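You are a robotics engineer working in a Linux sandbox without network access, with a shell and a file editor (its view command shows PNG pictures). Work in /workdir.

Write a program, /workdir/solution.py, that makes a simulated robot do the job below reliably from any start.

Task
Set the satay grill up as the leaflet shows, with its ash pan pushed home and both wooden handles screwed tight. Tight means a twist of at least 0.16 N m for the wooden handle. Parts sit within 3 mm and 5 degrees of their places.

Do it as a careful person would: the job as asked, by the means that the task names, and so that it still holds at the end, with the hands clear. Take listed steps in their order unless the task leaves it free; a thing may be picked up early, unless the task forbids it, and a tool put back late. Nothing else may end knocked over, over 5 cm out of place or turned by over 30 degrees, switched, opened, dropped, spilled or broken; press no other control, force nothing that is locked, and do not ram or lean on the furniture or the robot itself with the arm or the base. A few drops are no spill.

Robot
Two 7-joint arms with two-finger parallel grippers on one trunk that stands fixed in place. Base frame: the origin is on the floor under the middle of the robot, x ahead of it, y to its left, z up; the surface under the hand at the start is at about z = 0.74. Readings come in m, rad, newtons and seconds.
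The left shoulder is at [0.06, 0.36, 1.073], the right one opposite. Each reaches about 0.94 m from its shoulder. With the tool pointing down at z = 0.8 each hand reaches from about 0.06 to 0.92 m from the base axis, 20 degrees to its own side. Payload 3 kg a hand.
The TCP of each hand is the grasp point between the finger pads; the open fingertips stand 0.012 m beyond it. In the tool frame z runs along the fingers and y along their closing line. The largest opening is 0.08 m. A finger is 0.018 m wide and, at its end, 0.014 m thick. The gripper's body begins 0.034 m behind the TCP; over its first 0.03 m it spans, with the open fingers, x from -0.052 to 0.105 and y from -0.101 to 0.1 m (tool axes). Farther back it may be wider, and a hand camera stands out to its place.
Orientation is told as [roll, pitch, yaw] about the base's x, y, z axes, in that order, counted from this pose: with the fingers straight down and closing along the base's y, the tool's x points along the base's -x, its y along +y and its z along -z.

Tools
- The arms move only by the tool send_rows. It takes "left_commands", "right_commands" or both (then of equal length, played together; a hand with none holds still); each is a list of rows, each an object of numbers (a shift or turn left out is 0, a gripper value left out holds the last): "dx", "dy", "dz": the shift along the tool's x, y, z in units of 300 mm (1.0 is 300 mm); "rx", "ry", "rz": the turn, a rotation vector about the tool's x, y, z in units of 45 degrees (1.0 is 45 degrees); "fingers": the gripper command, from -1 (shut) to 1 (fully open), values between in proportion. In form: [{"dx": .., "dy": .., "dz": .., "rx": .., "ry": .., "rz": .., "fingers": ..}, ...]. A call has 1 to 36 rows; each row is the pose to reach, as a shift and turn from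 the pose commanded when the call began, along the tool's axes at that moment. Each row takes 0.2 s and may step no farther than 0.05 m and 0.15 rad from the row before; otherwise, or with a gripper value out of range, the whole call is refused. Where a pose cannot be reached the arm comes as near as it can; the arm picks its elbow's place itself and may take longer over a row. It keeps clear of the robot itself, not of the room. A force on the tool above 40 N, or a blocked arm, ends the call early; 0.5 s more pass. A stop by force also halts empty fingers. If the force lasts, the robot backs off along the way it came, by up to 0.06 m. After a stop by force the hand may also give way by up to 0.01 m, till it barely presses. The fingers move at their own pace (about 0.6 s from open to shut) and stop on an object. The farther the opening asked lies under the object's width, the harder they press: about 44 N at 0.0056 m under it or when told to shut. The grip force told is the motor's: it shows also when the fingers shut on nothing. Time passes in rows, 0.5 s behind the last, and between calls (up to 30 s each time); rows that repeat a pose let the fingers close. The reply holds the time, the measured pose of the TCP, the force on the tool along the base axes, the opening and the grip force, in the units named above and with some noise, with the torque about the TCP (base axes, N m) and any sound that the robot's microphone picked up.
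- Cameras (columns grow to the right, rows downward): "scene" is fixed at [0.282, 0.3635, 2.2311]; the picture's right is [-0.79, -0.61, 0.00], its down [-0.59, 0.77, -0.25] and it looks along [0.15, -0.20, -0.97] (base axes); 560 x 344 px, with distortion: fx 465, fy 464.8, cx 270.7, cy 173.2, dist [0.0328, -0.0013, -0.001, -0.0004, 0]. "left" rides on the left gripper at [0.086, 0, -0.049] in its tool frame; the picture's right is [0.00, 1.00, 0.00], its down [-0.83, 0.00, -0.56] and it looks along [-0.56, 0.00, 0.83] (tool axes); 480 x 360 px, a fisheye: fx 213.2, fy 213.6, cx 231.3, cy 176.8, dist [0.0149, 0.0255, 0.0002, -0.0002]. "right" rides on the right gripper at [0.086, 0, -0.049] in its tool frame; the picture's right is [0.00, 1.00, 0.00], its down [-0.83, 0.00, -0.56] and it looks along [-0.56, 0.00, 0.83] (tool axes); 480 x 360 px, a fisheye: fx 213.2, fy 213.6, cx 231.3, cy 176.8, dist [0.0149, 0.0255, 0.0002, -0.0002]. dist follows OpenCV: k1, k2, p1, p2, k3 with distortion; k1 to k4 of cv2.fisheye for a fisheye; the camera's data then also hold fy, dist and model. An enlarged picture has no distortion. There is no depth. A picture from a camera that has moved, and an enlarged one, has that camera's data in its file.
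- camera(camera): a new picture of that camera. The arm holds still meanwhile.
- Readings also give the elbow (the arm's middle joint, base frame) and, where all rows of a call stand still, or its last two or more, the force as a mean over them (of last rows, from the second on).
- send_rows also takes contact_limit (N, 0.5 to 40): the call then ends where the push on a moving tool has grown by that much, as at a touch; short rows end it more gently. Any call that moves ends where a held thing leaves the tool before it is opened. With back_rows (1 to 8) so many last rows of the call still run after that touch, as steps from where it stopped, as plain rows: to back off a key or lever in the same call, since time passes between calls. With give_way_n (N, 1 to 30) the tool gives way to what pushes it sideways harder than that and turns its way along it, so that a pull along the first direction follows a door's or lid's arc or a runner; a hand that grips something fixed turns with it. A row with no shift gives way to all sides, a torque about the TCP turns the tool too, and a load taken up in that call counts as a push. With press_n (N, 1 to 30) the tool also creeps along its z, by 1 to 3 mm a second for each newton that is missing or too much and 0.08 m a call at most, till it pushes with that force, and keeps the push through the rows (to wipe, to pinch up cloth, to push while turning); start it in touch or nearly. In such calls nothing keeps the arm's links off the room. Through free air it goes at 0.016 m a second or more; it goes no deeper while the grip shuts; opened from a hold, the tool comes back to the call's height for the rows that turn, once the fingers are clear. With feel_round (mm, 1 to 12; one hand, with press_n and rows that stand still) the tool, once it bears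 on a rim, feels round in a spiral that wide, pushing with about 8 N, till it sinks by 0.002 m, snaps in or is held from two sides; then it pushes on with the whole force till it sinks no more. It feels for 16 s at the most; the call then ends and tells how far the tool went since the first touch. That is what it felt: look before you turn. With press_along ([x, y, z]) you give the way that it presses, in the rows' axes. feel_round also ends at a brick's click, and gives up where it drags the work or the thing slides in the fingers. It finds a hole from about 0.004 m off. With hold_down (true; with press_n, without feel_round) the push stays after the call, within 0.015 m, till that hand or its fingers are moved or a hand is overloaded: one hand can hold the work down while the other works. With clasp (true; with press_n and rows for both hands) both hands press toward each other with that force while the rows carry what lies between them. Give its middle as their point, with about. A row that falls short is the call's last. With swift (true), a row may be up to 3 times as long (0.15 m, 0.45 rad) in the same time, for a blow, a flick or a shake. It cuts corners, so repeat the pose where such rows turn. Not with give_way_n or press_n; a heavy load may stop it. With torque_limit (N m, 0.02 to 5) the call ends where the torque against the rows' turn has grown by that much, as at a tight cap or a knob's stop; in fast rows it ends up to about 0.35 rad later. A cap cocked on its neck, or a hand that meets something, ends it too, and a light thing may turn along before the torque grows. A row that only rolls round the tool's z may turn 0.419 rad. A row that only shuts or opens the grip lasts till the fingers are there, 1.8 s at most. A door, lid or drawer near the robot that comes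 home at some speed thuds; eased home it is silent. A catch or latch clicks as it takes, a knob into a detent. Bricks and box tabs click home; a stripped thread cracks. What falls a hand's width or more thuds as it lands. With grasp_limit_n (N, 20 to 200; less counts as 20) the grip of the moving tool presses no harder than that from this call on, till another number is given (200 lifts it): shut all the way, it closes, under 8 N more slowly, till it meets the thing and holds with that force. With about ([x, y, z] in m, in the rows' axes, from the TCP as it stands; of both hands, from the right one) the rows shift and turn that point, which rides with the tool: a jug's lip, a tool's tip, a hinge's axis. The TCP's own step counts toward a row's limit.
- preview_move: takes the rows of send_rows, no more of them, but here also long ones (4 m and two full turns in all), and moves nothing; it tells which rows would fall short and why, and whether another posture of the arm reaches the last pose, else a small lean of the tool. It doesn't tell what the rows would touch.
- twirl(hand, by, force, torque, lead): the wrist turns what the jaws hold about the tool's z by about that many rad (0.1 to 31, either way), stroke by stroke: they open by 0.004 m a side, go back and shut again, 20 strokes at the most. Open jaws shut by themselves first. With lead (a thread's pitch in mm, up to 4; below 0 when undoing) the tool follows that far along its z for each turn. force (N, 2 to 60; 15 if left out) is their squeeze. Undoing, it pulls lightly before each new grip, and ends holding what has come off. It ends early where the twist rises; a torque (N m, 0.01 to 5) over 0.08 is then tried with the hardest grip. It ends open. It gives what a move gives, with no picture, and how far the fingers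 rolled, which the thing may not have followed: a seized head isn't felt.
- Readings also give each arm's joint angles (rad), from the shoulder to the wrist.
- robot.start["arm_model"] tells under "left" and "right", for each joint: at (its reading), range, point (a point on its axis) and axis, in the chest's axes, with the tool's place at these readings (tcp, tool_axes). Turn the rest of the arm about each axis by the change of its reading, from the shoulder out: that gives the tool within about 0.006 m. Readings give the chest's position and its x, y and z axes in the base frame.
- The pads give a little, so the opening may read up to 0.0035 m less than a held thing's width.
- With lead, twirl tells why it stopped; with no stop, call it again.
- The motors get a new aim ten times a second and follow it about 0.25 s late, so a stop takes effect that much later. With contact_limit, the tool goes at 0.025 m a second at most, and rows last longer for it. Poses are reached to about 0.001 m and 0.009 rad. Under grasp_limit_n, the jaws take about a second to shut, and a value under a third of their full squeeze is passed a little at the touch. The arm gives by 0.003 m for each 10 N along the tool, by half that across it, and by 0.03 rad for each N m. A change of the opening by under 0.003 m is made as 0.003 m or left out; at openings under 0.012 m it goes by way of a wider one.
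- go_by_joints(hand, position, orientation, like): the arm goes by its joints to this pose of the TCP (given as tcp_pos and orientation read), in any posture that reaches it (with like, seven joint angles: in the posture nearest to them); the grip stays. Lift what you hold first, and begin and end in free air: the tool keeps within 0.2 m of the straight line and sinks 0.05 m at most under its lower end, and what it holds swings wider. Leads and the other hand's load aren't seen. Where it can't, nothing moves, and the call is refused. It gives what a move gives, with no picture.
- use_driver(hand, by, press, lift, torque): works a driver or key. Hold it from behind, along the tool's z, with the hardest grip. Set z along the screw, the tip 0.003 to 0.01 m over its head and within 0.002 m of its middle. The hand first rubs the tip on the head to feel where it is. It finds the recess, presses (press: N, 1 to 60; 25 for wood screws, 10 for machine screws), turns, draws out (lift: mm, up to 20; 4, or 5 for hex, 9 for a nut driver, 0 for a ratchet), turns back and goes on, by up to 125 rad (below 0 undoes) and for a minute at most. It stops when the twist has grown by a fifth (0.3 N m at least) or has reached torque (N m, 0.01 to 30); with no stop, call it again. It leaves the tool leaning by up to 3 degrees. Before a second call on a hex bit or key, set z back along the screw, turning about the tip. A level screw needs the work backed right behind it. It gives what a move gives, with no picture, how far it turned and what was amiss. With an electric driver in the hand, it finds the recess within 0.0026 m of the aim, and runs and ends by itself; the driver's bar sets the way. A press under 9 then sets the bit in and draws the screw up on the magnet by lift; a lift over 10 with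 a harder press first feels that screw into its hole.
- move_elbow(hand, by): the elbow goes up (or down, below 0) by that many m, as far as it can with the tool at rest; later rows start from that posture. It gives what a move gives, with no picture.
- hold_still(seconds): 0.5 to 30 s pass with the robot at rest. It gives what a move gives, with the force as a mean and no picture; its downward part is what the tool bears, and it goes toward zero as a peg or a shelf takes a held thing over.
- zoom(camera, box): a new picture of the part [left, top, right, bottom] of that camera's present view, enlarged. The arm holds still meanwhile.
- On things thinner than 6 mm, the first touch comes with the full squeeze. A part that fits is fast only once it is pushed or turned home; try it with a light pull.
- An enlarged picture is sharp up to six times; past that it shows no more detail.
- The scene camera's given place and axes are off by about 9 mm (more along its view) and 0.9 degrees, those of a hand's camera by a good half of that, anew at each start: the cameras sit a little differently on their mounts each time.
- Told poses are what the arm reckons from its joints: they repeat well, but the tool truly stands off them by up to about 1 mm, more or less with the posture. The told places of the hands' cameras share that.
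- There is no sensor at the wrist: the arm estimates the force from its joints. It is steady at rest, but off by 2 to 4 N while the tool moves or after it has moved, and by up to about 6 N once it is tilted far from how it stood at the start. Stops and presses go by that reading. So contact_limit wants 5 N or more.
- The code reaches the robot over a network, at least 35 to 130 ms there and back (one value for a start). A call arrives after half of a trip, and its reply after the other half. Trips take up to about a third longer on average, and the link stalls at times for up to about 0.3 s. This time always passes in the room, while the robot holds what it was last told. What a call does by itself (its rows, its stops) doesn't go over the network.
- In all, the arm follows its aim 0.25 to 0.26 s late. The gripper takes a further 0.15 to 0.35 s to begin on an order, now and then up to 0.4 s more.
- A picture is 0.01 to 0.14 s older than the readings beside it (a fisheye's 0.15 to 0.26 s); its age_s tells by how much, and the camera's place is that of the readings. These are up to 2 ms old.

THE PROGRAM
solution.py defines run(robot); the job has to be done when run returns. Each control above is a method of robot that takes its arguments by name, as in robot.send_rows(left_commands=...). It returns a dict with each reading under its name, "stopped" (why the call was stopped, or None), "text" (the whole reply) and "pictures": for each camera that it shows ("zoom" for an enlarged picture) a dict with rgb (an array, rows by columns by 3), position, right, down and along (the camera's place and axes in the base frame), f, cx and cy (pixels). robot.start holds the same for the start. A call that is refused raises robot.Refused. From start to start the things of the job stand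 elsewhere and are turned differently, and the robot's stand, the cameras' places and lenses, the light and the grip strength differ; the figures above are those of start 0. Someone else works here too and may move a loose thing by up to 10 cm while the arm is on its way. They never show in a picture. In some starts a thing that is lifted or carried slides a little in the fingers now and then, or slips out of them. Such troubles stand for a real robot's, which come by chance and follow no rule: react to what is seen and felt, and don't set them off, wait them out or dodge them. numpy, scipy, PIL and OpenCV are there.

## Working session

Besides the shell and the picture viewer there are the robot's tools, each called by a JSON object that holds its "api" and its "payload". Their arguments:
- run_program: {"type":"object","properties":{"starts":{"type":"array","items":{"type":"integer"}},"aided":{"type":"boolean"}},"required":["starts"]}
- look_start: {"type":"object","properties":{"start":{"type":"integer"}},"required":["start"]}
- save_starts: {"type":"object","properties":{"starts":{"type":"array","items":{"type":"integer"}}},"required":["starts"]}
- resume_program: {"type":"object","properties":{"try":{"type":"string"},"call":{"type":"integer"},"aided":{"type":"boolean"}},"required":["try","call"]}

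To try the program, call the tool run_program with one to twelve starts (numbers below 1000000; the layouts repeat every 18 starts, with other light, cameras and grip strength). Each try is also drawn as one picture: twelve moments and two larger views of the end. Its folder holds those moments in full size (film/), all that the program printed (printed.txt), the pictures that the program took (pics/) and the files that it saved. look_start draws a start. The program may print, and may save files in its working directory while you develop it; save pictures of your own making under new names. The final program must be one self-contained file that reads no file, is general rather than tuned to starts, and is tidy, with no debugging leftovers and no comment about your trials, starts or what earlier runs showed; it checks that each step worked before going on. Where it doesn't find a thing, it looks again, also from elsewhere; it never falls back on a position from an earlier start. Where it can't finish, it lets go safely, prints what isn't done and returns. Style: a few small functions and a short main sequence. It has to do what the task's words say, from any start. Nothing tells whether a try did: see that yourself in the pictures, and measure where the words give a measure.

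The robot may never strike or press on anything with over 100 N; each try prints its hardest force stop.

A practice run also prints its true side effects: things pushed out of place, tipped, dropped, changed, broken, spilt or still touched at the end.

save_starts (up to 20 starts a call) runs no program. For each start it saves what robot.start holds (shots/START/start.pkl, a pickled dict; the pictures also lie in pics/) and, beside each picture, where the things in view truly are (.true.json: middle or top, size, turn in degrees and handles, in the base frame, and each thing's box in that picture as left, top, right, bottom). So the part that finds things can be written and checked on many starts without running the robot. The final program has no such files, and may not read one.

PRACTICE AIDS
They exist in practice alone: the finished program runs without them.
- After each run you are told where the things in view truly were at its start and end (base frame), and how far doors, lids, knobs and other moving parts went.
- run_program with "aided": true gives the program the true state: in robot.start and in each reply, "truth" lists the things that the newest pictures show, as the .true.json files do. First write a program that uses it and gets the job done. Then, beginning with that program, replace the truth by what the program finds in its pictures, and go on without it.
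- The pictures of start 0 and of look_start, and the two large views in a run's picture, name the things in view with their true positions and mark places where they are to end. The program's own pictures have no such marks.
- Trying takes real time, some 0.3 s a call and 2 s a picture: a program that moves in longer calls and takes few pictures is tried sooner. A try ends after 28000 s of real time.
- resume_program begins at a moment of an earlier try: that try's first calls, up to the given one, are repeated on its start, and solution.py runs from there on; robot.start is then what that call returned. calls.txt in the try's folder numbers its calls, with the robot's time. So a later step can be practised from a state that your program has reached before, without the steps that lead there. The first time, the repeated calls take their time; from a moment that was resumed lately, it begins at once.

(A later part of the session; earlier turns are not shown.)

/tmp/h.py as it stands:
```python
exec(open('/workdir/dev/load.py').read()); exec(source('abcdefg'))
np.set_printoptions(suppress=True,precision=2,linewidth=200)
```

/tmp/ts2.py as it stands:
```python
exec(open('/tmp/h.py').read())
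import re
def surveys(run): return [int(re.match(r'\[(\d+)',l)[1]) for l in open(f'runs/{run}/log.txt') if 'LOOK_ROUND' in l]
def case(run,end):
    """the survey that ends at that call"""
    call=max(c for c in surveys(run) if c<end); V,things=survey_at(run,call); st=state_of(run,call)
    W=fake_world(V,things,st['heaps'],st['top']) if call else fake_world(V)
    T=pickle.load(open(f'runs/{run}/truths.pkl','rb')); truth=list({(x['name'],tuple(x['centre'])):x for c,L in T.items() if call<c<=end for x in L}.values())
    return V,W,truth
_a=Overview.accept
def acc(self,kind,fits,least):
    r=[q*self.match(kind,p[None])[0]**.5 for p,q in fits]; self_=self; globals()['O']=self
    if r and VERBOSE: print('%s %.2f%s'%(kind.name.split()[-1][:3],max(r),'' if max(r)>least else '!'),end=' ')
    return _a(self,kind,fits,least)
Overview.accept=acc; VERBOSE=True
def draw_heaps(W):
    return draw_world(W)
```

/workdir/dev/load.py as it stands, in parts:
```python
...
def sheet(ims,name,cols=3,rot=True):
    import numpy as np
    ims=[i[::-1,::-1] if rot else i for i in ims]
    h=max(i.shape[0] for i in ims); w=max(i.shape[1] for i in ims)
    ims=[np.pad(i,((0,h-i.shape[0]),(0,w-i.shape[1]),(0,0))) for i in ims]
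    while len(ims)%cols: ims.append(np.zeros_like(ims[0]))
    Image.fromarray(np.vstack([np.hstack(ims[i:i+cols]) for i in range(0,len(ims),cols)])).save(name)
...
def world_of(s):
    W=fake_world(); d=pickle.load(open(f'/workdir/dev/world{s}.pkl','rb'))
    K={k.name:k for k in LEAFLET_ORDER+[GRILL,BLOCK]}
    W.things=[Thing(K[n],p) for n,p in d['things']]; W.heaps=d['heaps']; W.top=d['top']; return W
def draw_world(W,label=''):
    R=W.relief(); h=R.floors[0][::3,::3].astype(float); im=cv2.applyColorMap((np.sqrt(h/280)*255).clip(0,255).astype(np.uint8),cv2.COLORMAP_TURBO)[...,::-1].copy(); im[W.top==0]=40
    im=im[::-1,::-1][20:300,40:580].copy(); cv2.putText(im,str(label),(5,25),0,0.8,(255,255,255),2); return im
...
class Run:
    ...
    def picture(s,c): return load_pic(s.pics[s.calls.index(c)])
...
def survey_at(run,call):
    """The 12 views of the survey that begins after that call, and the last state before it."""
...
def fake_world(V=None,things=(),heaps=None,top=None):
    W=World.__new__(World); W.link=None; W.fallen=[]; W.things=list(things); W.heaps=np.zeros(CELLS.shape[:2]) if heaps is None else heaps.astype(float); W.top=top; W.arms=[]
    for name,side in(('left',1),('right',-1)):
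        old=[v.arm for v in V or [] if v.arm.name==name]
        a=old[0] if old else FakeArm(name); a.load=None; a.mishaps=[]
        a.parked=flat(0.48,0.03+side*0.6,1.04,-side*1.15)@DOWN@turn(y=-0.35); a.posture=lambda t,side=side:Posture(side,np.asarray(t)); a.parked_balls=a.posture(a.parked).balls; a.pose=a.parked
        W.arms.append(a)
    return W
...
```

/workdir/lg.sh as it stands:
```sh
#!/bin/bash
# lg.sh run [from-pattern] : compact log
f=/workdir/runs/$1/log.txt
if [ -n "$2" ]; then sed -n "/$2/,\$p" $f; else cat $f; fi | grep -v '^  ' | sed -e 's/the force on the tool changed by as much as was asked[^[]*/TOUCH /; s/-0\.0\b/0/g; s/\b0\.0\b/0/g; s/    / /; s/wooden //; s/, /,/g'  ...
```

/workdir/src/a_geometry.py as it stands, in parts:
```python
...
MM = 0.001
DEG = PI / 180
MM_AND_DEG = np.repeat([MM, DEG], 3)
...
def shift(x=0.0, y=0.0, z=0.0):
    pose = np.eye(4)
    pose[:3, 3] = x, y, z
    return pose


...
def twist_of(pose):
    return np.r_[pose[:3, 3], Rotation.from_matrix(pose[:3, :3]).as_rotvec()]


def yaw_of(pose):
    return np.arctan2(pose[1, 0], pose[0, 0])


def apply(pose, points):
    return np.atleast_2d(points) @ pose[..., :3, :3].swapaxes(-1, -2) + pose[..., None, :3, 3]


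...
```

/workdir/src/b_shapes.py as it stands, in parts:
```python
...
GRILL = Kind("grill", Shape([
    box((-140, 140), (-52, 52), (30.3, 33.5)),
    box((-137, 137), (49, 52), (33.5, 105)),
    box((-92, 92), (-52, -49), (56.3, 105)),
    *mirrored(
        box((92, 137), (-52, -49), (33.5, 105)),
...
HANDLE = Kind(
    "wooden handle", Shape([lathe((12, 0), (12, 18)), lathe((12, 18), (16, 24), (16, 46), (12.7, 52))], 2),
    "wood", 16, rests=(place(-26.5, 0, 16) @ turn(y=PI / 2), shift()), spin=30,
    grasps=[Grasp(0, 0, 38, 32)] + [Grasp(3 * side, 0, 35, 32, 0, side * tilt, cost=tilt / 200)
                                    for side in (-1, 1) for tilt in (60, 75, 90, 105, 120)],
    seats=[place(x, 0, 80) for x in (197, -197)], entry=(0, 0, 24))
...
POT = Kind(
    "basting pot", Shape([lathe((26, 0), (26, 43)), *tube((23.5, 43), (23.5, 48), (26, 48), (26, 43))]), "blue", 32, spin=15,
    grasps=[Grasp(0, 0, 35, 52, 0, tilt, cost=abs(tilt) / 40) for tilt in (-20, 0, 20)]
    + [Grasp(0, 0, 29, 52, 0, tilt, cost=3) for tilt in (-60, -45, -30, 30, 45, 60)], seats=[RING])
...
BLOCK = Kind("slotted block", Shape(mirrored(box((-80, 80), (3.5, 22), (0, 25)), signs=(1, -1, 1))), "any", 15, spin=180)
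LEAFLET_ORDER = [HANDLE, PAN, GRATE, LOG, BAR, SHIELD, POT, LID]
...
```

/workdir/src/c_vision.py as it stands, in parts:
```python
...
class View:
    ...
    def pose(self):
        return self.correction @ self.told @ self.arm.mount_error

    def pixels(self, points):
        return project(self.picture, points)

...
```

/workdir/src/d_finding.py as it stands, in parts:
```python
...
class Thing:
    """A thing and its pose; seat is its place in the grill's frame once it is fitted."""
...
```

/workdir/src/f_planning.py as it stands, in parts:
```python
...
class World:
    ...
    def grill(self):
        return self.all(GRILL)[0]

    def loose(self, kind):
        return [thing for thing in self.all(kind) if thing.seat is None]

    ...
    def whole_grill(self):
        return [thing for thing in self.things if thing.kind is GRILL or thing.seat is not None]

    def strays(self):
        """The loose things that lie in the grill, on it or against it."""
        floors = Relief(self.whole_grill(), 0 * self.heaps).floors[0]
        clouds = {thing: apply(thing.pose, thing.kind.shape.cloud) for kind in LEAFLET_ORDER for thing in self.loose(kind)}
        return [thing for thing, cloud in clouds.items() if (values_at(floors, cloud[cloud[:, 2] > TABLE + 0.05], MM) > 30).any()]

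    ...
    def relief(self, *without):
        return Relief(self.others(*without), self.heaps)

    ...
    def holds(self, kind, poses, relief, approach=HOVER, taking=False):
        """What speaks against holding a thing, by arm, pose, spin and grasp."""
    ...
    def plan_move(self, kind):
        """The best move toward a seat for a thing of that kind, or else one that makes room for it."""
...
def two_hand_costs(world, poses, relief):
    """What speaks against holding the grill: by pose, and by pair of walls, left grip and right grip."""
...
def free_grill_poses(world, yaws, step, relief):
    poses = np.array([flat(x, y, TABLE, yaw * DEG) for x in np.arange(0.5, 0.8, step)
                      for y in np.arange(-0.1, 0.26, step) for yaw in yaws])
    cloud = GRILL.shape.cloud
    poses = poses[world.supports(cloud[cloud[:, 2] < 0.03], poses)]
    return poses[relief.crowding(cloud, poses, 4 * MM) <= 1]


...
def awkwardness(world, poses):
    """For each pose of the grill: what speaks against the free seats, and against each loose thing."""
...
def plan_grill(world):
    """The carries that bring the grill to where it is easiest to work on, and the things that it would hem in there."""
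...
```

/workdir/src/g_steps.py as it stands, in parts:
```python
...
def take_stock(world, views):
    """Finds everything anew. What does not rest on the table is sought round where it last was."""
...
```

View /workdir/pics/u1.png

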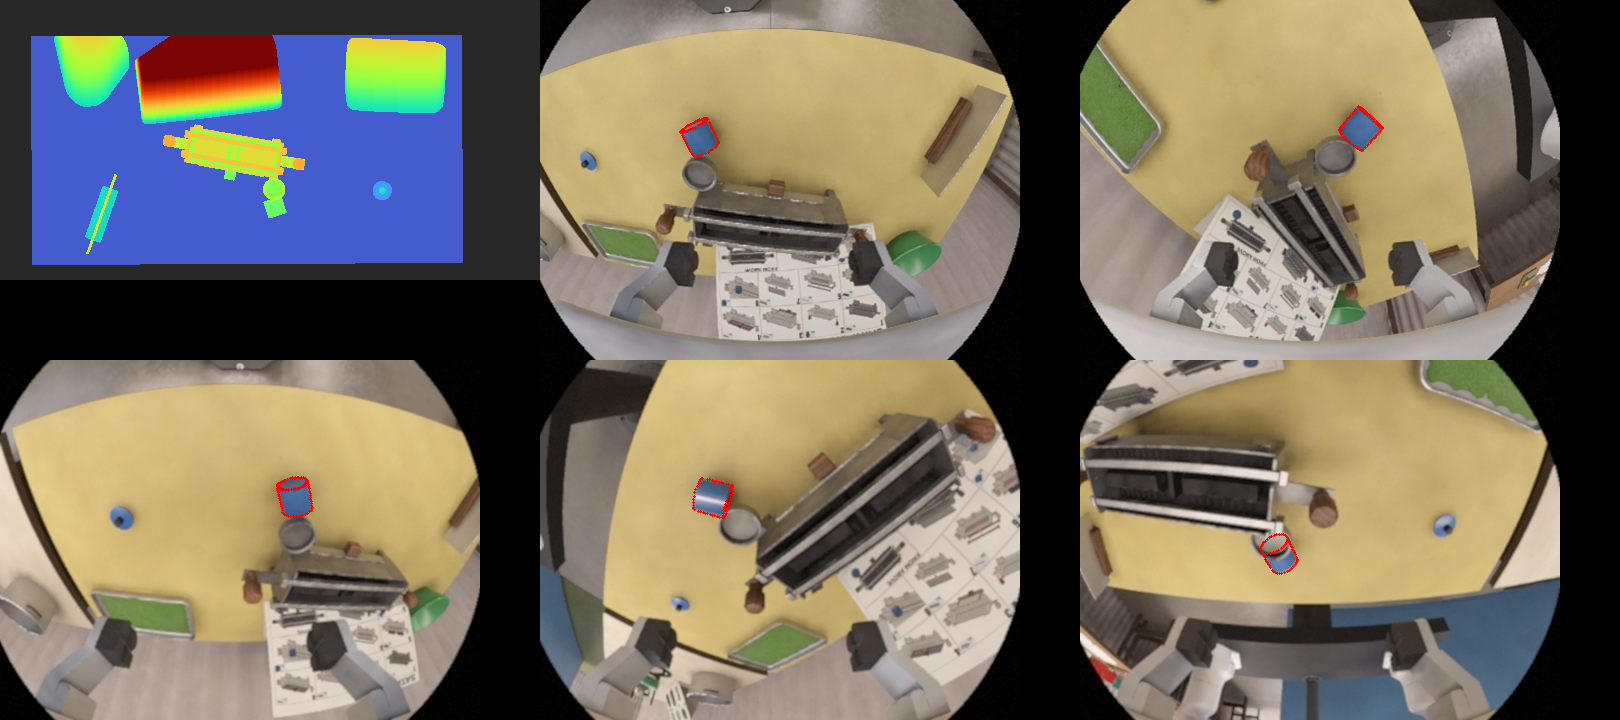

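```bash
cd /workdir && ./lg.sh 023_start84 | grep -v " fit " | tail -22; cat > /tmp/u2.py <<'E'
exec(open('/tmp/ts2.py').read())
_ff=fit_freely
def fit_freely(kind,pose,views,blocks,slack):
    p,q=_ff(kind,pose,views,blocks,slack)
    if sys._getframe(1).f_code.co_name=='check_fitted': print('   ',kind.name,'%.2f'%q,twist_of(inv(pose@shift(*kind.shape.middle))@p@shift(*kind.shape.middle))/MM_AND_DEG)
    return p,q
for run,end in [('023_start86',731),('023_start89',670),('023_start84',563)]:
    V,W,truth=case(run,end)
    try: take_stock(W,V)
    except Trouble as e: print(e)
    print()
E
python /tmp/u2.py
```

```text
[619 1484s] move_elbow {'hand': 'right','by': 0.2}  right hand out of reach,approached as far as the arm can: row 1 [([0.6,-0.5,-1.0],0.0798)]
[626 1498s] TAKE_STOCK
[626 1498s]   anywhere basting pot at [0.547,0.063,0.765] in grill [149.0,-140.0,25.0] err [0.7,1.0,-0.5] tilt 90/88.6 yaw 109.0/-173.1
[626 1498s]   found grill handle* handle* grate* pan* log* log* bar* bar* lid block shield pot [[-1.3,-1.5,-3.1,-0.5,0.2,-0.1],[4.4,-3.4,13.1,0.3,0.2,-0.3]] cpu 32
[626 1498s] INSTALL basting pot
[626 1498s] LET_GO
[630 1531s] LOOK_ROUND
[637 1550s] move_elbow {'hand': 'left','by': 0.2}  left hand out of reach,approached as far as the arm can: row 1 [([-0.6,-1.7,-0.6],0.0798)]
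[651 1584s] move_elbow {'hand': 'right','by': 0.2}  right hand out of reach,approached as far as the arm can: row 1 [([-0.1,-0.9,-1.5],0.0798)]
[658 1597s] TAKE_STOCK
[658 1597s]   anywhere basting pot at [0.547,0.063,0.766] in grill [150.0,-140.0,26.0] err [0.9,1.2,-0.4] tilt 90/88.1 yaw 109.0/7.9
[658 1597s]   found grill handle* handle* grate* pan* log* log* bar* bar* lid block shield pot [[-1.3,-1.5,-3.1,-0.5,0.2,-0.1],[4.4,-3.4,13.1,0.3,0.2,-0.3]] cpu 34
[658 1597s] INSTALL basting pot
[658 1597s] LET_GO
[662 1630s] Traceback (most recent call last):

During handling of the above exception,another exception occurred:

Traceback (most recent call last):
RuntimeError: enough

[662 1630s] END 21:35:45 cpu 359
shi 0.63 blo 0.65     wooden handle 0.88 [ 0.12  0.33  0.57  1.41 -1.37  0.  ]
    wooden handle 0.81 [ 0.26  0.7  -0.3   0.66  0.82  0.  ]
    ash pan 0.80 [-0.58 -0.37  2.71  0.07  0.08  0.12]
    fire grate 0.39 [ 1.16  4.93 -4.66  0.04 -0.25 -0.53]
    charcoal log 0.69 [ 0.7  -0.01  1.03  0.38 -0.01 -0.05]
    charcoal log 0.68 [-0.19 -0.11  1.11 -1.74 -0.1   0.02]
    skewer bar 0.74 [ 0.18  0.34  0.41 -1.24  0.   -0.09]
    skewer bar 0.73 [-2.18 -0.19  5.1  -0.39  1.46 -0.14]
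the skewer bar has left its place

shi 0.36! blo 0.66 shi 0.02! shi 0.52     fire grate 0.52 [-0.82 -0.64 -7.18 -1.01  0.29  0.29]
    ash pan 0.84 [ 0.95  0.92  1.19 -0.9   0.29  0.02]
    charcoal log 0.54 [-0.92  0.45  0.08  2.24  0.03  0.39]
    wooden handle 0.81 [ 0.59 -0.01 -0.32  0.44 -1.14  0.  ]
    wooden handle 0.86 [ 0.34 -0.11 -0.12  0.16  0.17 -0.  ]
    charcoal log 0.66 [-1.17  0.11  0.25  1.63  0.21  0.12]
    skewer bar 0.69 [ 0.28 -0.27 -0.55  0.28  0.06  0.01]
    skewer bar 0.75 [-1.42  0.17 -0.17  1.15 -0.14  0.26]
    basting pot 0.74 [ 0.38 -0.73 -0.01  0.67 -0.63 -0.  ]
    pot lid 0.80 [ 0.18 -1.    1.43 -0.43  0.34 -0.  ]

pot 0.25! lid 0.46 shi 0.03! blo 0.41 shi 0.60 pot 0.75     wooden handle 0.83 [-0.1   0.12 -0.76  1.29 -0.23 -0.  ]
    wooden handle 0.85 [ 0.07  0.15 -1.24 -0.74 -0.14 -0.  ]
    fire grate 0.57 [-0.5   0.18 -9.17 -0.98 -0.4  -0.31]
    ash pan 0.85 [-1.42 -0.2   1.63  0.24  0.07  0.7 ]
    charcoal log 0.58 [-0.62  0.04  0.64 -0.15  0.44  0.46]
    charcoal log 0.69 [-0.87  0.79  0.   -0.45 -0.19  0.67]
    skewer bar 0.79 [ 3.13  0.34 -0.58  1.61  0.16  0.06]
    skewer bar 0.67 [ 1.23 -0.03 -0.52  0.76  0.2   0.16]
```

```bash
cd /workdir && cat > /tmp/u3.py <<'E'
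exec(open('/tmp/h.py').read())
K={k.name:k for k in LEAFLET_ORDER+[GRILL,BLOCK]}
def world_at(run,call):
    st=pickle.load(open(f'runs/{run}/state{call:03d}.pkl','rb'))
    return fake_world(None,[Thing(K[n],p,None if k is None else K[n].seats[k]) for n,p,k in st['things']],st['heaps'],st['top'])
if __name__=='__main__':
  for c in (563,626,658):
    W=world_at('023_start84',c); pot=W.loose(POT)[0]; rel=W.relief(pot)
    st=W.holds(POT,[pot.pose],rel,taking=True); print(c,pot.pose[:3,:3].round(2).tolist(),np.isfinite(st).sum(),st.min((1,2)),[t.kind.name for t in W.strays()])
    m=W.plan_move(POT); print(m and (m.arm.name,m.end[:3,3],m.seat))
  for c in (98,186):
    W=world_at('023_start73',c); print([(t.kind.name,apply(inv(W.grill.pose),t.middle)[0]/MM) for t in W.loose(HANDLE)],[t.kind.name for t in W.strays()],W.grill.pose[:2,3],yaw_of(W.grill.pose)/DEG)
    car,hem=plan_grill(W); print(len(car),[t.kind.name for t in hem])
    m=W.plan_move(HANDLE); print(m and (m.thing.kind.name,m.arm.name,m.end[:3,3],m.seat))
  sheet([draw_world(W)],'pics/u3.png',1,False)
E
python /tmp/u3.py;  ./lg.sh 023_start73 | grep -v " fit " | grep -v move_elbow | cut -c1-180 | head -50
```

```text
563 [[-0.04, 0.32, 0.95], [-0.01, -0.95, 0.32], [1.0, 0.01, 0.04]] 0 [[inf inf inf inf inf inf inf inf inf]
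 [inf inf inf inf inf inf inf inf inf]] []
None
626 [[-0.02, 0.33, 0.95], [-0.0, -0.95, 0.33], [1.0, 0.01, 0.02]] 0 [[inf inf inf inf inf inf inf inf inf]
 [inf inf inf inf inf inf inf inf inf]] []
None
658 [[0.03, -0.32, 0.95], [0.0, 0.95, 0.32], [-1.0, -0.01, 0.03]] 0 [[inf inf inf inf inf inf inf inf inf]
 [inf inf inf inf inf inf inf inf inf]] []
None
[('wooden handle', array([449.69, -17.95,  16.  ])), ('wooden handle', array([ 81.27, -59.99,  16.  ]))] [] [0.69 0.02] -80.0567948003955
0 []
('wooden handle', 'right', array([ 0.63, -0.13,  0.8 ]), None)
[('wooden handle', array([ 80.83, -59.04,  15.04]))] [] [0.69 0.02] -80.2384049142674
0 []
('ash pan', 'right', array([ 0.45, -0.  ,  0.74]), None)
[0 0s] START 19:56:57 vm 2 /workdir/runs/023_start73
[0 0s] LOOK_ROUND
[29 73s] TAKE_STOCK
[29 73s]   found grill grate pan log log pot lid handle handle bar bar block shield [[0.6,0.5,-0.3,-0.2,0.6,0],[-0.4,3.6,11.6,0.1,0.3,-0.3]] cpu 54
[29 73s] CARRY_GRILL
[47 136s] INSTALL handle
[47 136s] PICK handle left grasp [7] from [0.536,-0.153,0.756] to [0.631,-0.131,0.797] spot dq [[0.3,-0.4],[-0.4,0.4]]
[59 159s] PUT_ASIDE
[60 163s] send_rows {}  heard: thud [([1.8,1.9,0.8],0.0425)]
[61 163s] DROPPED handle row 10 of 29 in grill [127.0,-161.0,108.0]
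[61 163s] TROUBLE in put_aside test drop of handle
[61 163s] TROUBLE in install test drop of handle
[61 163s] LET_GO
[65 169s] LOOK_ROUND
[97 250s] go_by_joints {'before': [-2.625,0.349,2.096,2.367,0.058,0.979,-1.679],'after': [-0.555,-0.166,-0.021,2.351,0.4,1.045,-1.943]}  UNTWIST [([0,-1.8,-1.0],0.0795)]
[98 250s] TAKE_STOCK
[98 250s]   anywhere skewer bar at [0.632,-0.293,0.749] in grill [297.0,-115.0,9.0] err [-1.5,1.5,-0.4] tilt 0/17.3 yaw 10.0/10.1
[98 250s]   found grill grate pan log log pot lid handle handle bar block shield bar [[0.6,0.5,-0.3,-0.2,0.6,0],[-0.4,3.6,11.6,0.1,0.3,-0.3]] cpu 66
[98 250s] INSTALL handle
[98 250s] PICK handle right grasp [8] from [0.729,-0.432,0.756] to [0.632,-0.132,0.797] spot dq [[0.4,-0.4],[0,0]]
[107 295s] PUT_ASIDE
[113 309s] PICK handle right grasp [0] from [0.632,-0.132,0.797] to [0.728,-0.175,0.82] seat dq [[0.4,-0.4],[-0.4,0.4]]
[124 326s] FIT_IN
[131 336s] FEEL_ONTO_STUD right
[133 339s] SCREW_TIGHT right handle
[137 421s] twirl {'hand': 'right','by': 25,'lead': 1.25,'torque': 0.3} the twist at the wrist rose to the torque asked for fingers rolled: 18.605 / strokes: 8 [([1.0,0.6,-1.6],0.04
[140 423s] PICK ash pan right grasp [0] from [0.456,0.063,0.74] to [0.45,0.05,0.74] spot dq [[0.4,-0.4],[0,0]]
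[150 438s] PUT_ASIDE
[152 441s] DROPPED ash pan row 3 of 5 in grill [-65.0,-204.0,41.0]
[152 441s] TROUBLE in put_aside test drop of ash pan
[152 441s] TROUBLE in install test drop of ash pan
[152 441s] LET_GO
[156 447s] LOOK_ROUND
[186 521s] TAKE_STOCK
[186 521s]   anywhere handle at [0.65,-0.07,0.755] in grill [81.0,-59.0,15.0] err [-1.3,1.5,-1.0] tilt 90/92.6 yaw -11.0/-101.5
[186 521s]   anywhere wind shield at [0.564,0.503,0.788] in grill [-499.0,-46.0,48.0] err [1.2,8.5,0.3] tilt 0/11.7 yaw -35.0/144.8
[186 521s]   found grill handle* grate pan log log pot lid bar bar handle shield [[0.6,0.5,-0.3,-0.2,0.6,0],[-0.4,3.6,11.6,0.1,0.3,-0.3]] cpu 73
[186 521s] INSTALL handle
[186 521s] PICK ash pan right grasp [1] from [0.453,0.054,0.74] to [0.45,0.05,0.74] spot dq [[0.4,-0.4],[0.1,-0.1]]
[197 568s] PUT_ASIDE
[205 579s] PICK ash pan right grasp [1] from [0.45,0.05,0.74] to [0.45,0.05,0.74] spot dq [[0.4,-0.4],[-0.7,0.6]]
[214 590s] PUT_ASIDE
[222 601s] PICK ash pan right grasp [1] from [0.45,0.05,0.74] to [0.45,0.05,0.74] spot dq [[0.4,-0.4],[-0.7,0.7]]
[233 614s] PUT_ASIDE
[241 625s] PICK ash pan right grasp [1] from [0.45,0.05,0.74] to [0.45,0.05,0.74] spot dq [[0.4,-0.4],[-0.7,0.6]]
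[252 638s] PUT_ASIDE
[258 647s] PICK ash pan right grasp [1] from [0.45,0.05,0.74] to [0.45,0.05,0.74] spot dq [[0.4,-0.4],[-0.7,0.7]]
[267 658s] PUT_ASIDE
[273 667s] PICK ash pan right grasp [1] from [0.45,0.05,0.74] to [0.45,0.05,0.74] spot dq [[0.4,-0.4],[-0.7,0.6]]
[283 679s] PUT_ASIDE
```

```bash
cd /workdir && cat > /tmp/u4.py <<'E'
__name__='x'; exec(open('/tmp/u3.py').read())
W=world_at('023_start73',98); world=W
here, relief = world.grill.pose, world.relief(*world.whole_grill())
ends = np.array([here, *free_grill_poses(world, (-100, -90, -80), 0.015, relief)]); print(len(ends))
seats,picks=awkwardness(world,ends); fin=seats+sum(picks.values())
for i in [0,*np.argsort(fin)[:8]]: print(ends[i][:2,3],round(yaw_of(ends[i])/DEG),'%.1f'%seats[i],{t.kind.name.split()[-1][:3]+str(k):round(c[i],1) for k,(t,c) in enumerate(picks.items())})
h=two_hand_costs(world,ends,relief); print(h.min(1)[:10])
V,_=survey_at('023_start84',532)
sheet([draw_world(W)],'pics/u3.png',1,False)
pot=world_at('023_start84',563).loose(POT)[0]
ims=[]
for v in V:
    p=v.pixels(apply(inv(v.pose),pot.middle))[0].astype(int); im=np.pad(v.picture['rgb'],((40,40),(40,40),(0,0)))[max(0,p[1]):p[1]+80,max(0,p[0]):p[0]+80]
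    if im.shape[:2]==(80,80): ims.append(cv2.resize(im,None,fx=3,fy=3,interpolation=cv2.INTER_CUBIC))
sheet(ims,'pics/u4.png',6,False)
E
python /tmp/u4.py; grep -n LOOK_ROUND runs/023_start84/log.txt
```

```text
266
[0.69 0.02] -80 0.0 {'han0': np.float64(0.8), 'han1': np.float64(80.0), 'pan2': np.float64(0.2), 'gra3': np.float64(1.2), 'log4': np.float64(0.2), 'log5': np.float64(0.1), 'bar6': np.float64(1.4), 'bar7': np.float64(42.3), 'shi8': np.float64(0.2), 'pot9': np.float64(0.2), 'lid10': np.float64(0.1)}
[0.74 0.15] -90 0.0 {'han0': np.float64(0.8), 'han1': np.float64(0.7), 'pan2': np.float64(0.2), 'gra3': np.float64(80.0), 'log4': np.float64(0.2), 'log5': np.float64(0.1), 'bar6': np.float64(0.2), 'bar7': np.float64(42.3), 'shi8': np.float64(0.2), 'pot9': np.float64(0.2), 'lid10': np.float64(0.1)}
[0.74 0.15] -100 0.0 {'han0': np.float64(0.8), 'han1': np.float64(0.7), 'pan2': np.float64(0.2), 'gra3': np.float64(80.0), 'log4': np.float64(0.2), 'log5': np.float64(0.1), 'bar6': np.float64(0.2), 'bar7': np.float64(42.3), 'shi8': np.float64(0.2), 'pot9': np.float64(0.2), 'lid10': np.float64(0.1)}
[0.73 0.15] -90 0.3 {'han0': np.float64(0.8), 'han1': np.float64(0.7), 'pan2': np.float64(0.2), 'gra3': np.float64(80.0), 'log4': np.float64(0.2), 'log5': np.float64(0.1), 'bar6': np.float64(0.2), 'bar7': np.float64(42.3), 'shi8': np.float64(0.2), 'pot9': np.float64(0.2), 'lid10': np.float64(0.1)}
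[0.74 0.14] -90 0.0 {'han0': np.float64(0.8), 'han1': np.float64(1.0), 'pan2': np.float64(0.2), 'gra3': np.float64(80.0), 'log4': np.float64(0.2), 'log5': np.float64(0.1), 'bar6': np.float64(0.2), 'bar7': np.float64(42.3), 'shi8': np.float64(0.2), 'pot9': np.float64(0.2), 'lid10': np.float64(0.1)}
[0.74 0.14] -100 0.1 {'han0': np.float64(0.8), 'han1': np.float64(1.0), 'pan2': np.float64(0.2), 'gra3': np.float64(80.0), 'log4': np.float64(0.2), 'log5': np.float64(0.1), 'bar6': np.float64(0.2), 'bar7': np.float64(42.3), 'shi8': np.float64(0.2), 'pot9': np.float64(0.2), 'lid10': np.float64(0.1)}
[0.76 0.15] -90 0.6 {'han0': np.float64(0.8), 'han1': np.float64(0.7), 'pan2': np.float64(0.2), 'gra3': np.float64(80.0), 'log4': np.float64(0.2), 'log5': np.float64(0.1), 'bar6': np.float64(0.2), 'bar7': np.float64(42.3), 'shi8': np.float64(0.2), 'pot9': np.float64(0.2), 'lid10': np.float64(0.1)}
[0.74 0.14] -80 0.6 {'han0': np.float64(0.8), 'han1': np.float64(0.9), 'pan2': np.float64(0.2), 'gra3': np.float64(80.0), 'log4': np.float64(0.2), 'log5': np.float64(0.1), 'bar6': np.float64(0.2), 'bar7': np.float64(42.3), 'shi8': np.float64(0.2), 'pot9': np.float64(0.2), 'lid10': np.float64(0.1)}
[0.76 0.15] -100 0.8 {'han0': np.float64(0.8), 'han1': np.float64(0.7), 'pan2': np.float64(0.2), 'gra3': np.float64(80.0), 'log4': np.float64(0.2), 'log5': np.float64(0.1), 'bar6': np.float64(0.2), 'bar7': np.float64(42.3), 'shi8': np.float64(0.2), 'pot9': np.float64(0.2), 'lid10': np.float64(0.1)}
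[6. 6. 6. 6. 6. 6. 6. 6. 6. 6.]
2:[0 0s] LOOK_ROUND
25:[61 159s] LOOK_ROUND
110:[240 673s] LOOK_ROUND
181:[369 932s] LOOK_ROUND
286:[533 1229s] LOOK_ROUND
295:[567 1334s] LOOK_ROUND
304:[599 1434s] LOOK_ROUND
312:[630 1531s] LOOK_ROUND
```

View /workdir/pics/u3.png

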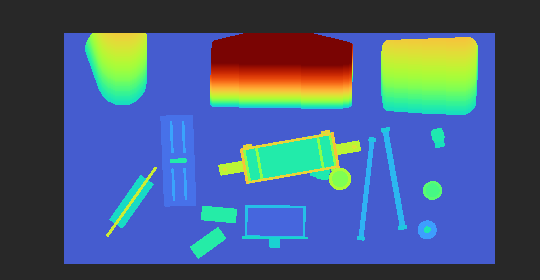

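View /workdir/pics/u4.png

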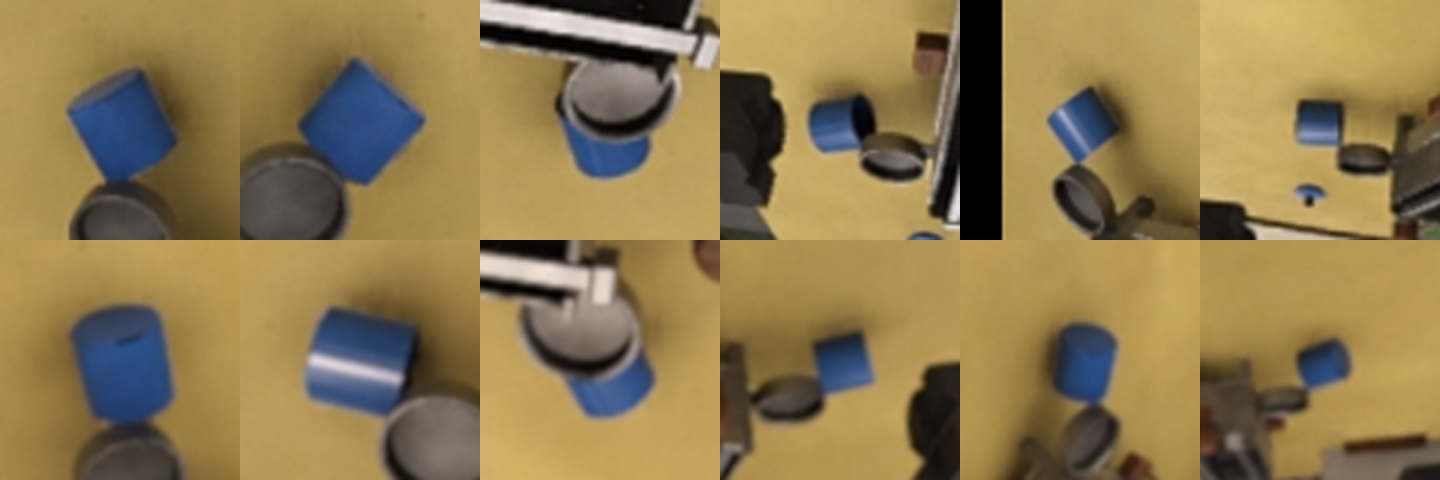

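```bash
cd /workdir && ls runs | cut -d_ -f1 | uniq -c | tr '\n' ' '; echo; ls runs/023_start84 | head -30 | tr '\n' ' '; echo; for f in runs/0{14,15,16,17,18,19,20,21,22,23}_*/log.txt; do awk -v f=$(basename $(dirname $f)) '/PICK/{p=$0; n++} /FIT_IN|PUT_ASIDE|PUSH_HOME/{s=$1" "$2" "$3} /no longer|left the|leaves|slipp/{ if ($0 !~ /TROUBLE|where it was/) print f, substr(p,1,45), "|", s, "|", substr($0,1,150)}' $f; done | cut -c1-260; cat runs/0{14,15,16,17,18,19,20,21,22,23}_*/log.txt | grep -c "PICK"
```

```text
      1 002       1 003       1 004       1 005       1 006       1 007       1 008       1 009       1 010       1 011       9 012       9 013       2 014       4 015       2 016       1 017       6 018      12 019       4 020       3 021       1 022      12 023 
calls.txt film film.png fits.pkl log.txt pics printed.txt solution.py state029.pkl state045.pkl state061.pkl state091.pkl state111.pkl state131.pkl state160.pkl state176.pkl state197.pkl state223.pkl state240.pkl state278.pkl state300.pkl state326.pkl state353.pkl state369.pkl state400.pkl state429.pkl state450.pkl state473.pkl state494.pkl state518.pkl 
015_start0 [130 444s] PICK fire grate left grasp [0] fro | [141 460s] FIT_IN | [145 473s]    send_rows {} stopped in row 21 (left hand): the held thing left the tool; the commanded pose is now the heard: thud [([0.8, -0.3, -0.1],
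015_start9 [104 387s] PICK ash pan right grasp [1] from  | [114 405s] FIT_IN | [115 408s]    send_rows {} stopped in row 9 (right hand): the held thing left the tool; the commanded pose is now the  [([-0.6, -0.3, -0.5], 0.0)]
018_start40 [73 177s] PICK wooden handle left grasp [0] f | [82 193s] FIT_IN | [83 194s]    send_rows {} stopped in row 4 (left hand): the held thing left the tool; the commanded pose is now the   [([-0.1, -1.1, 2.1], 0.0)]
018_start40 [464 1094s] PICK skewer bar left grasp [10] f | [457 1088s] PUSH_HOME | [472 1107s]    send_rows {} stopped in row 6 (left hand): the held thing left the tool; the commanded pose is now the   [([0.6, 0.4, 1.6], 0.0)]
018_start42 [185 522s] PICK charcoal log left grasp [4] f | [194 535s] FIT_IN | [195 537s]    send_rows {} stopped in row 5 (left hand): the held thing left the tool; the commanded pose is now the   [([-2.2, 1.3, 0.3], 0.0073)]
018_start43 [386 854s] PICK wind shield left grasp [7] fr | [420 916s] PUSH_HOME | [425 927s]    send_rows {} stopped in row 18 (left hand): the held thing left the tool; the commanded pose is now the heard: thud [([1.5, -0.1, 0.1], 
019_start54 [107 326s] PICK wooden handle right grasp [6] | [116 371s] PUT_ASIDE | [117 373s]    send_rows {} stopped in row 10 (right hand): the held thing left the tool; the commanded pose is now th  [([1.8, 0.7, 1.3], 0.0)]
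019_start54 [224 669s] PICK fire grate left grasp [0] fro | [236 691s] FIT_IN | [237 696s]    send_rows {} stopped in row 21 (left hand): the held thing left the tool; the commanded pose is now the  [([-0.7, 1.6, -0.2], 0.0)]
019_start62 [246 637s] PICK charcoal log left grasp [4] f | [239 629s] PUSH_HOME | [256 651s]    send_rows {} stopped in row 6 (left hand): the held thing left the tool; the commanded pose is now the   [([-0.4, -0.4, -2.9], 0.0)]
019_start64 [208 522s] PICK wooden handle right grasp [6] | [201 511s] PUT_ASIDE | [219 541s]    send_rows {} stopped in row 6 (right hand): the held thing left the tool; the commanded pose is now the  [([-0.6, 1.5, -0.4], 0.0)]
019_start64 [208 522s] PICK wooden handle right grasp [6] | [201 511s] PUT_ASIDE | [269 689s]    send_rows {} stopped in row 31 (left hand): the held thing left the tool; the commanded pose is now the  [([0.0, 1.4, 1.4], 0.0), ([-2.8
019_start65 [356 1042s] PICK fire grate left grasp [1] fr | [349 1031s] PUSH_HOME | [365 1057s]    send_rows {} stopped in row 6 (left hand): the held thing left the tool; the commanded pose is now the  hardest press of base, trunk or
019_start65 [420 1195s] PICK charcoal log left grasp [4]  | [413 1186s] PUSH_HOME | [430 1211s]    send_rows {} stopped in row 5 (left hand): the held thing left the tool; the commanded pose is now the  hardest press of base, trunk or
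019_start68 [170 501s] PICK charcoal log left grasp [4] f | [181 517s] FIT_IN | [182 520s]    send_rows {} stopped in row 10 (left hand): the held thing left the tool; the commanded pose is now the heard: thud [([-1.5, -2.5, 0.5],
019_start68 [400 904s] PICK pot lid right grasp [1] from  | [412 925s] FIT_IN | [413 931s]    send_rows {} stopped in row 24 (right hand): the held thing left the tool; the commanded pose is now th heard: thud [([1.0, 1.1, -1.1], 
019_start70 [194 536s] PICK charcoal log left grasp [4] f | [187 528s] PUSH_HOME | [202 552s]    send_rows {} stopped in row 6 (left hand): the held thing left the tool; the commanded pose is now the   [([-1.9, -2.8, 2.2], 0.0)]
019_start71 [264 664s] PICK skewer bar right grasp [1] fr | [275 680s] FIT_IN | [276 685s]    send_rows {} stopped in row 22 (right hand): the held thing left the tool; the commanded pose is now th  [([0.0, 0.4, 1.5], 0.0)]
023_start75 [763 1800s] PICK basting pot right grasp [1]  | [772 1816s] FIT_IN | [773 1818s]    send_rows {} stopped in row 10 (right hand): the held thing left the tool; the commanded pose is now th heard: thud / stops so far: 1 [
023_start76 [50 137s] PICK wooden handle right grasp [7]  | [61 160s] PUT_ASIDE | [62 166s]    send_rows {} stopped in row 24 (right hand): the held thing left the tool; the commanded pose is now th  [([0.8, 2.2, 0.3], 0.0)]
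023_start87 [217 689s] PICK ash pan left grasp [1] from [ | [226 704s] FIT_IN | [227 705s]    send_rows {} stopped in row 4 (left hand): the held thing left the tool; the commanded pose is now the   [([-0.3, -1.7, 0.8], 0.0)]
023_start87 [510 1324s] PICK skewer bar right grasp [22]  | [503 1317s] PUSH_HOME | [520 1346s]    send_rows {} stopped in row 6 (right hand): the held thing left the tool; the commanded pose is now the  [([-0.6, -1.2, 0.5], 0.0)]
023_start87 [599 1548s] PICK skewer bar right grasp [22]  | [609 1591s] PUT_ASIDE | [610 1592s]    send_rows {} stopped in row 4 (right hand): the held thing left the tool; the commanded pose is now the  [([1.2, 0.9, 1.2], 0.0)]
023_start88 [242 685s] PICK charcoal log left grasp [4] f | [235 676s] PUSH_HOME | [250 702s]    send_rows {} stopped in row 6 (left hand): the held thing left the tool; the commanded pose is now the   [([2.8, 0.0, -0.7], 0.0)]
472
```

```bash
cd /workdir && grep -h "hardest press" runs/0*/log.txt | cut -c1-330 | awk 'NR<=3'; grep -l "hardest press" runs/0*/log.txt; grep -m1 -B6 "hardest press" runs/019_start65/log.txt | cut -c1-250
```

```text
[120 364s]    send_rows {}  the right forearm leant on something, up to 40 N / hardest press of base, trunk or arm so far: 39 N [([-0.5, -0.5, 1.9], 0.0409)]
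[121 365s]    send_rows {} stopped in row 2 (right hand): the arm was blocked (forearm on something outside); the com the right forearm leant on something, up to 43 N / hardest press of base, trunk or arm so far: 42 N / stops so far: 1 [([-1.2, -1.7, 1.1], 0.0409)]
[122 365s]    send_rows {}  the right forearm leant on something, up to 6 N / hardest press of base, trunk or arm so far: 42 N / stops so far: 1 [([-2.0, -1.8, -1.6], 0.08)]
runs/019_start65/log.txt
[114 348s]    fit side grill q 0.82 chg [1.0, 0.0, 1.0, 0.1, -0.2, -0.1] err [1.3, -0.9, 1.0] tilt 0/0.2 yaw -90.0/-90.3
[114 348s]    fit own grill q 0.80 chg [0.0, -1.8, -0.2, 0.0, -0.0, 0.1] err [-0.4, -1.1, -0.2] tilt 0/0.0 yaw -90.0/-90.2
[114 348s]    fit check_seated wooden handle q 0.89 chg [-0.2, -0.2, -0.4, -0.7, 0.8, -0.0] err [0.8, -1.1, -1.5] tilt 0/1.1 yaw -150.0/149.8
[114 348s] PICK wooden handle right grasp [10] from [0.843, -0.145, 0.756] to [0.563, -0.327, 0.756] spot dq [[0.8, -0.8], [-2.4, 2.0]]
[118 361s]    fit refit wooden handle q 0.96 chg [-0.1, -0.1, 0.0, -0.0, -0.0, 0.1] err [0.0, -0.2, 0.0] tilt 90/90.0 yaw 150.0/121.8
[119 363s]    send_rows {}  the right forearm leant on something, up to 18 N [([0.0, -1.2, 1.9], 0.0409)]
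[120 364s]    send_rows {}  the right forearm leant on something, up to 40 N / hardest press of base, trunk or arm so far: 39 N [([-0.5, -0.5, 1.9], 0.0409)]
```

```bash
cd /workdir && python - <<'E'
exec(open('/tmp/h.py').read())
import json
f=sorted(glob.glob('shots/0/pics/*scene*.true.json')+glob.glob('shots/0/*scene*.true.json'))[0]; d=json.load(open(f)); L=d if isinstance(d,list) else d.get('things',d)
print([t['name'] for t in L])
for s in range(18):
    W=world_of(s); t=W.top; ys=np.flatnonzero(t.any(0)); 
    fr=lambda y: 0.15+0.003*t[:,int((y+0.85)/0.003)].argmax()
    print(s,'front',[round(fr(y),3) for y in(-0.3,0,0.3)],'y',(ys[[0,-1]]*0.003-0.85).round(2),'back',round(0.15+0.003*np.flatnonzero(t.any(1))[-1],2))
E
```

```text
['satay grill', 'ash pan', 'fire grate', 'charcoal log', 'skewer bar', 'charcoal log', 'skewer bar', 'wind shield', 'basting pot', 'basting pot lid', 'wooden handle', 'wooden handle', 'slotted block']
0 front [np.float64(0.426), np.float64(0.426), np.float64(0.426)] y [-0.55  0.75] back 1.11
1 front [np.float64(0.375), np.float64(0.375), np.float64(0.375)] y [-0.6   0.69] back 1.06
2 front [np.float64(0.474), np.float64(0.474), np.float64(0.471)] y [-0.5   0.79] back 1.16
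3 front [np.float64(0.378), np.float64(0.378), np.float64(0.378)] y [-0.6  0.7] back 1.06
4 front [np.float64(0.423), np.float64(0.423), np.float64(0.426)] y [-0.5   0.79] back 1.11
5 front [np.float64(0.474), np.float64(0.474), np.float64(0.474)] y [-0.6  0.7] back 1.16
6 front [np.float64(0.378), np.float64(0.378), np.float64(0.378)] y [-0.6  0.7] back 1.06
7 front [np.float64(0.426), np.float64(0.426), np.float64(0.426)] y [-0.54  0.74] back 1.11
8 front [np.float64(0.426), np.float64(0.426), np.float64(0.426)] y [-0.5  0.8] back 1.11
9 front [np.float64(0.324), np.float64(0.327), np.float64(0.327)] y [-0.6  0.7] back 1.01
10 front [np.float64(0.525), np.float64(0.525), np.float64(0.525)] y [-0.6   0.69] back 1.21
11 front [np.float64(0.474), np.float64(0.474), np.float64(0.474)] y [-0.55  0.74] back 1.16
12 front [np.float64(0.378), np.float64(0.378), np.float64(0.378)] y [-0.49  0.79] back 1.06
13 front [np.float64(0.426), np.float64(0.426), np.float64(0.426)] y [-0.55  0.75] back 1.11
14 front [np.float64(0.378), np.float64(0.378), np.float64(0.378)] y [-0.65  0.64] back 1.06
15 front [np.float64(0.423), np.float64(0.423), np.float64(0.426)] y [-0.55  0.75] back 1.11
16 front [np.float64(0.375), np.float64(0.375), np.float64(0.378)] y [-0.6   0.69] back 1.06
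17 front [np.float64(0.321), np.float64(0.321), np.float64(0.321)] y [-0.44  0.84] back 1.01
```

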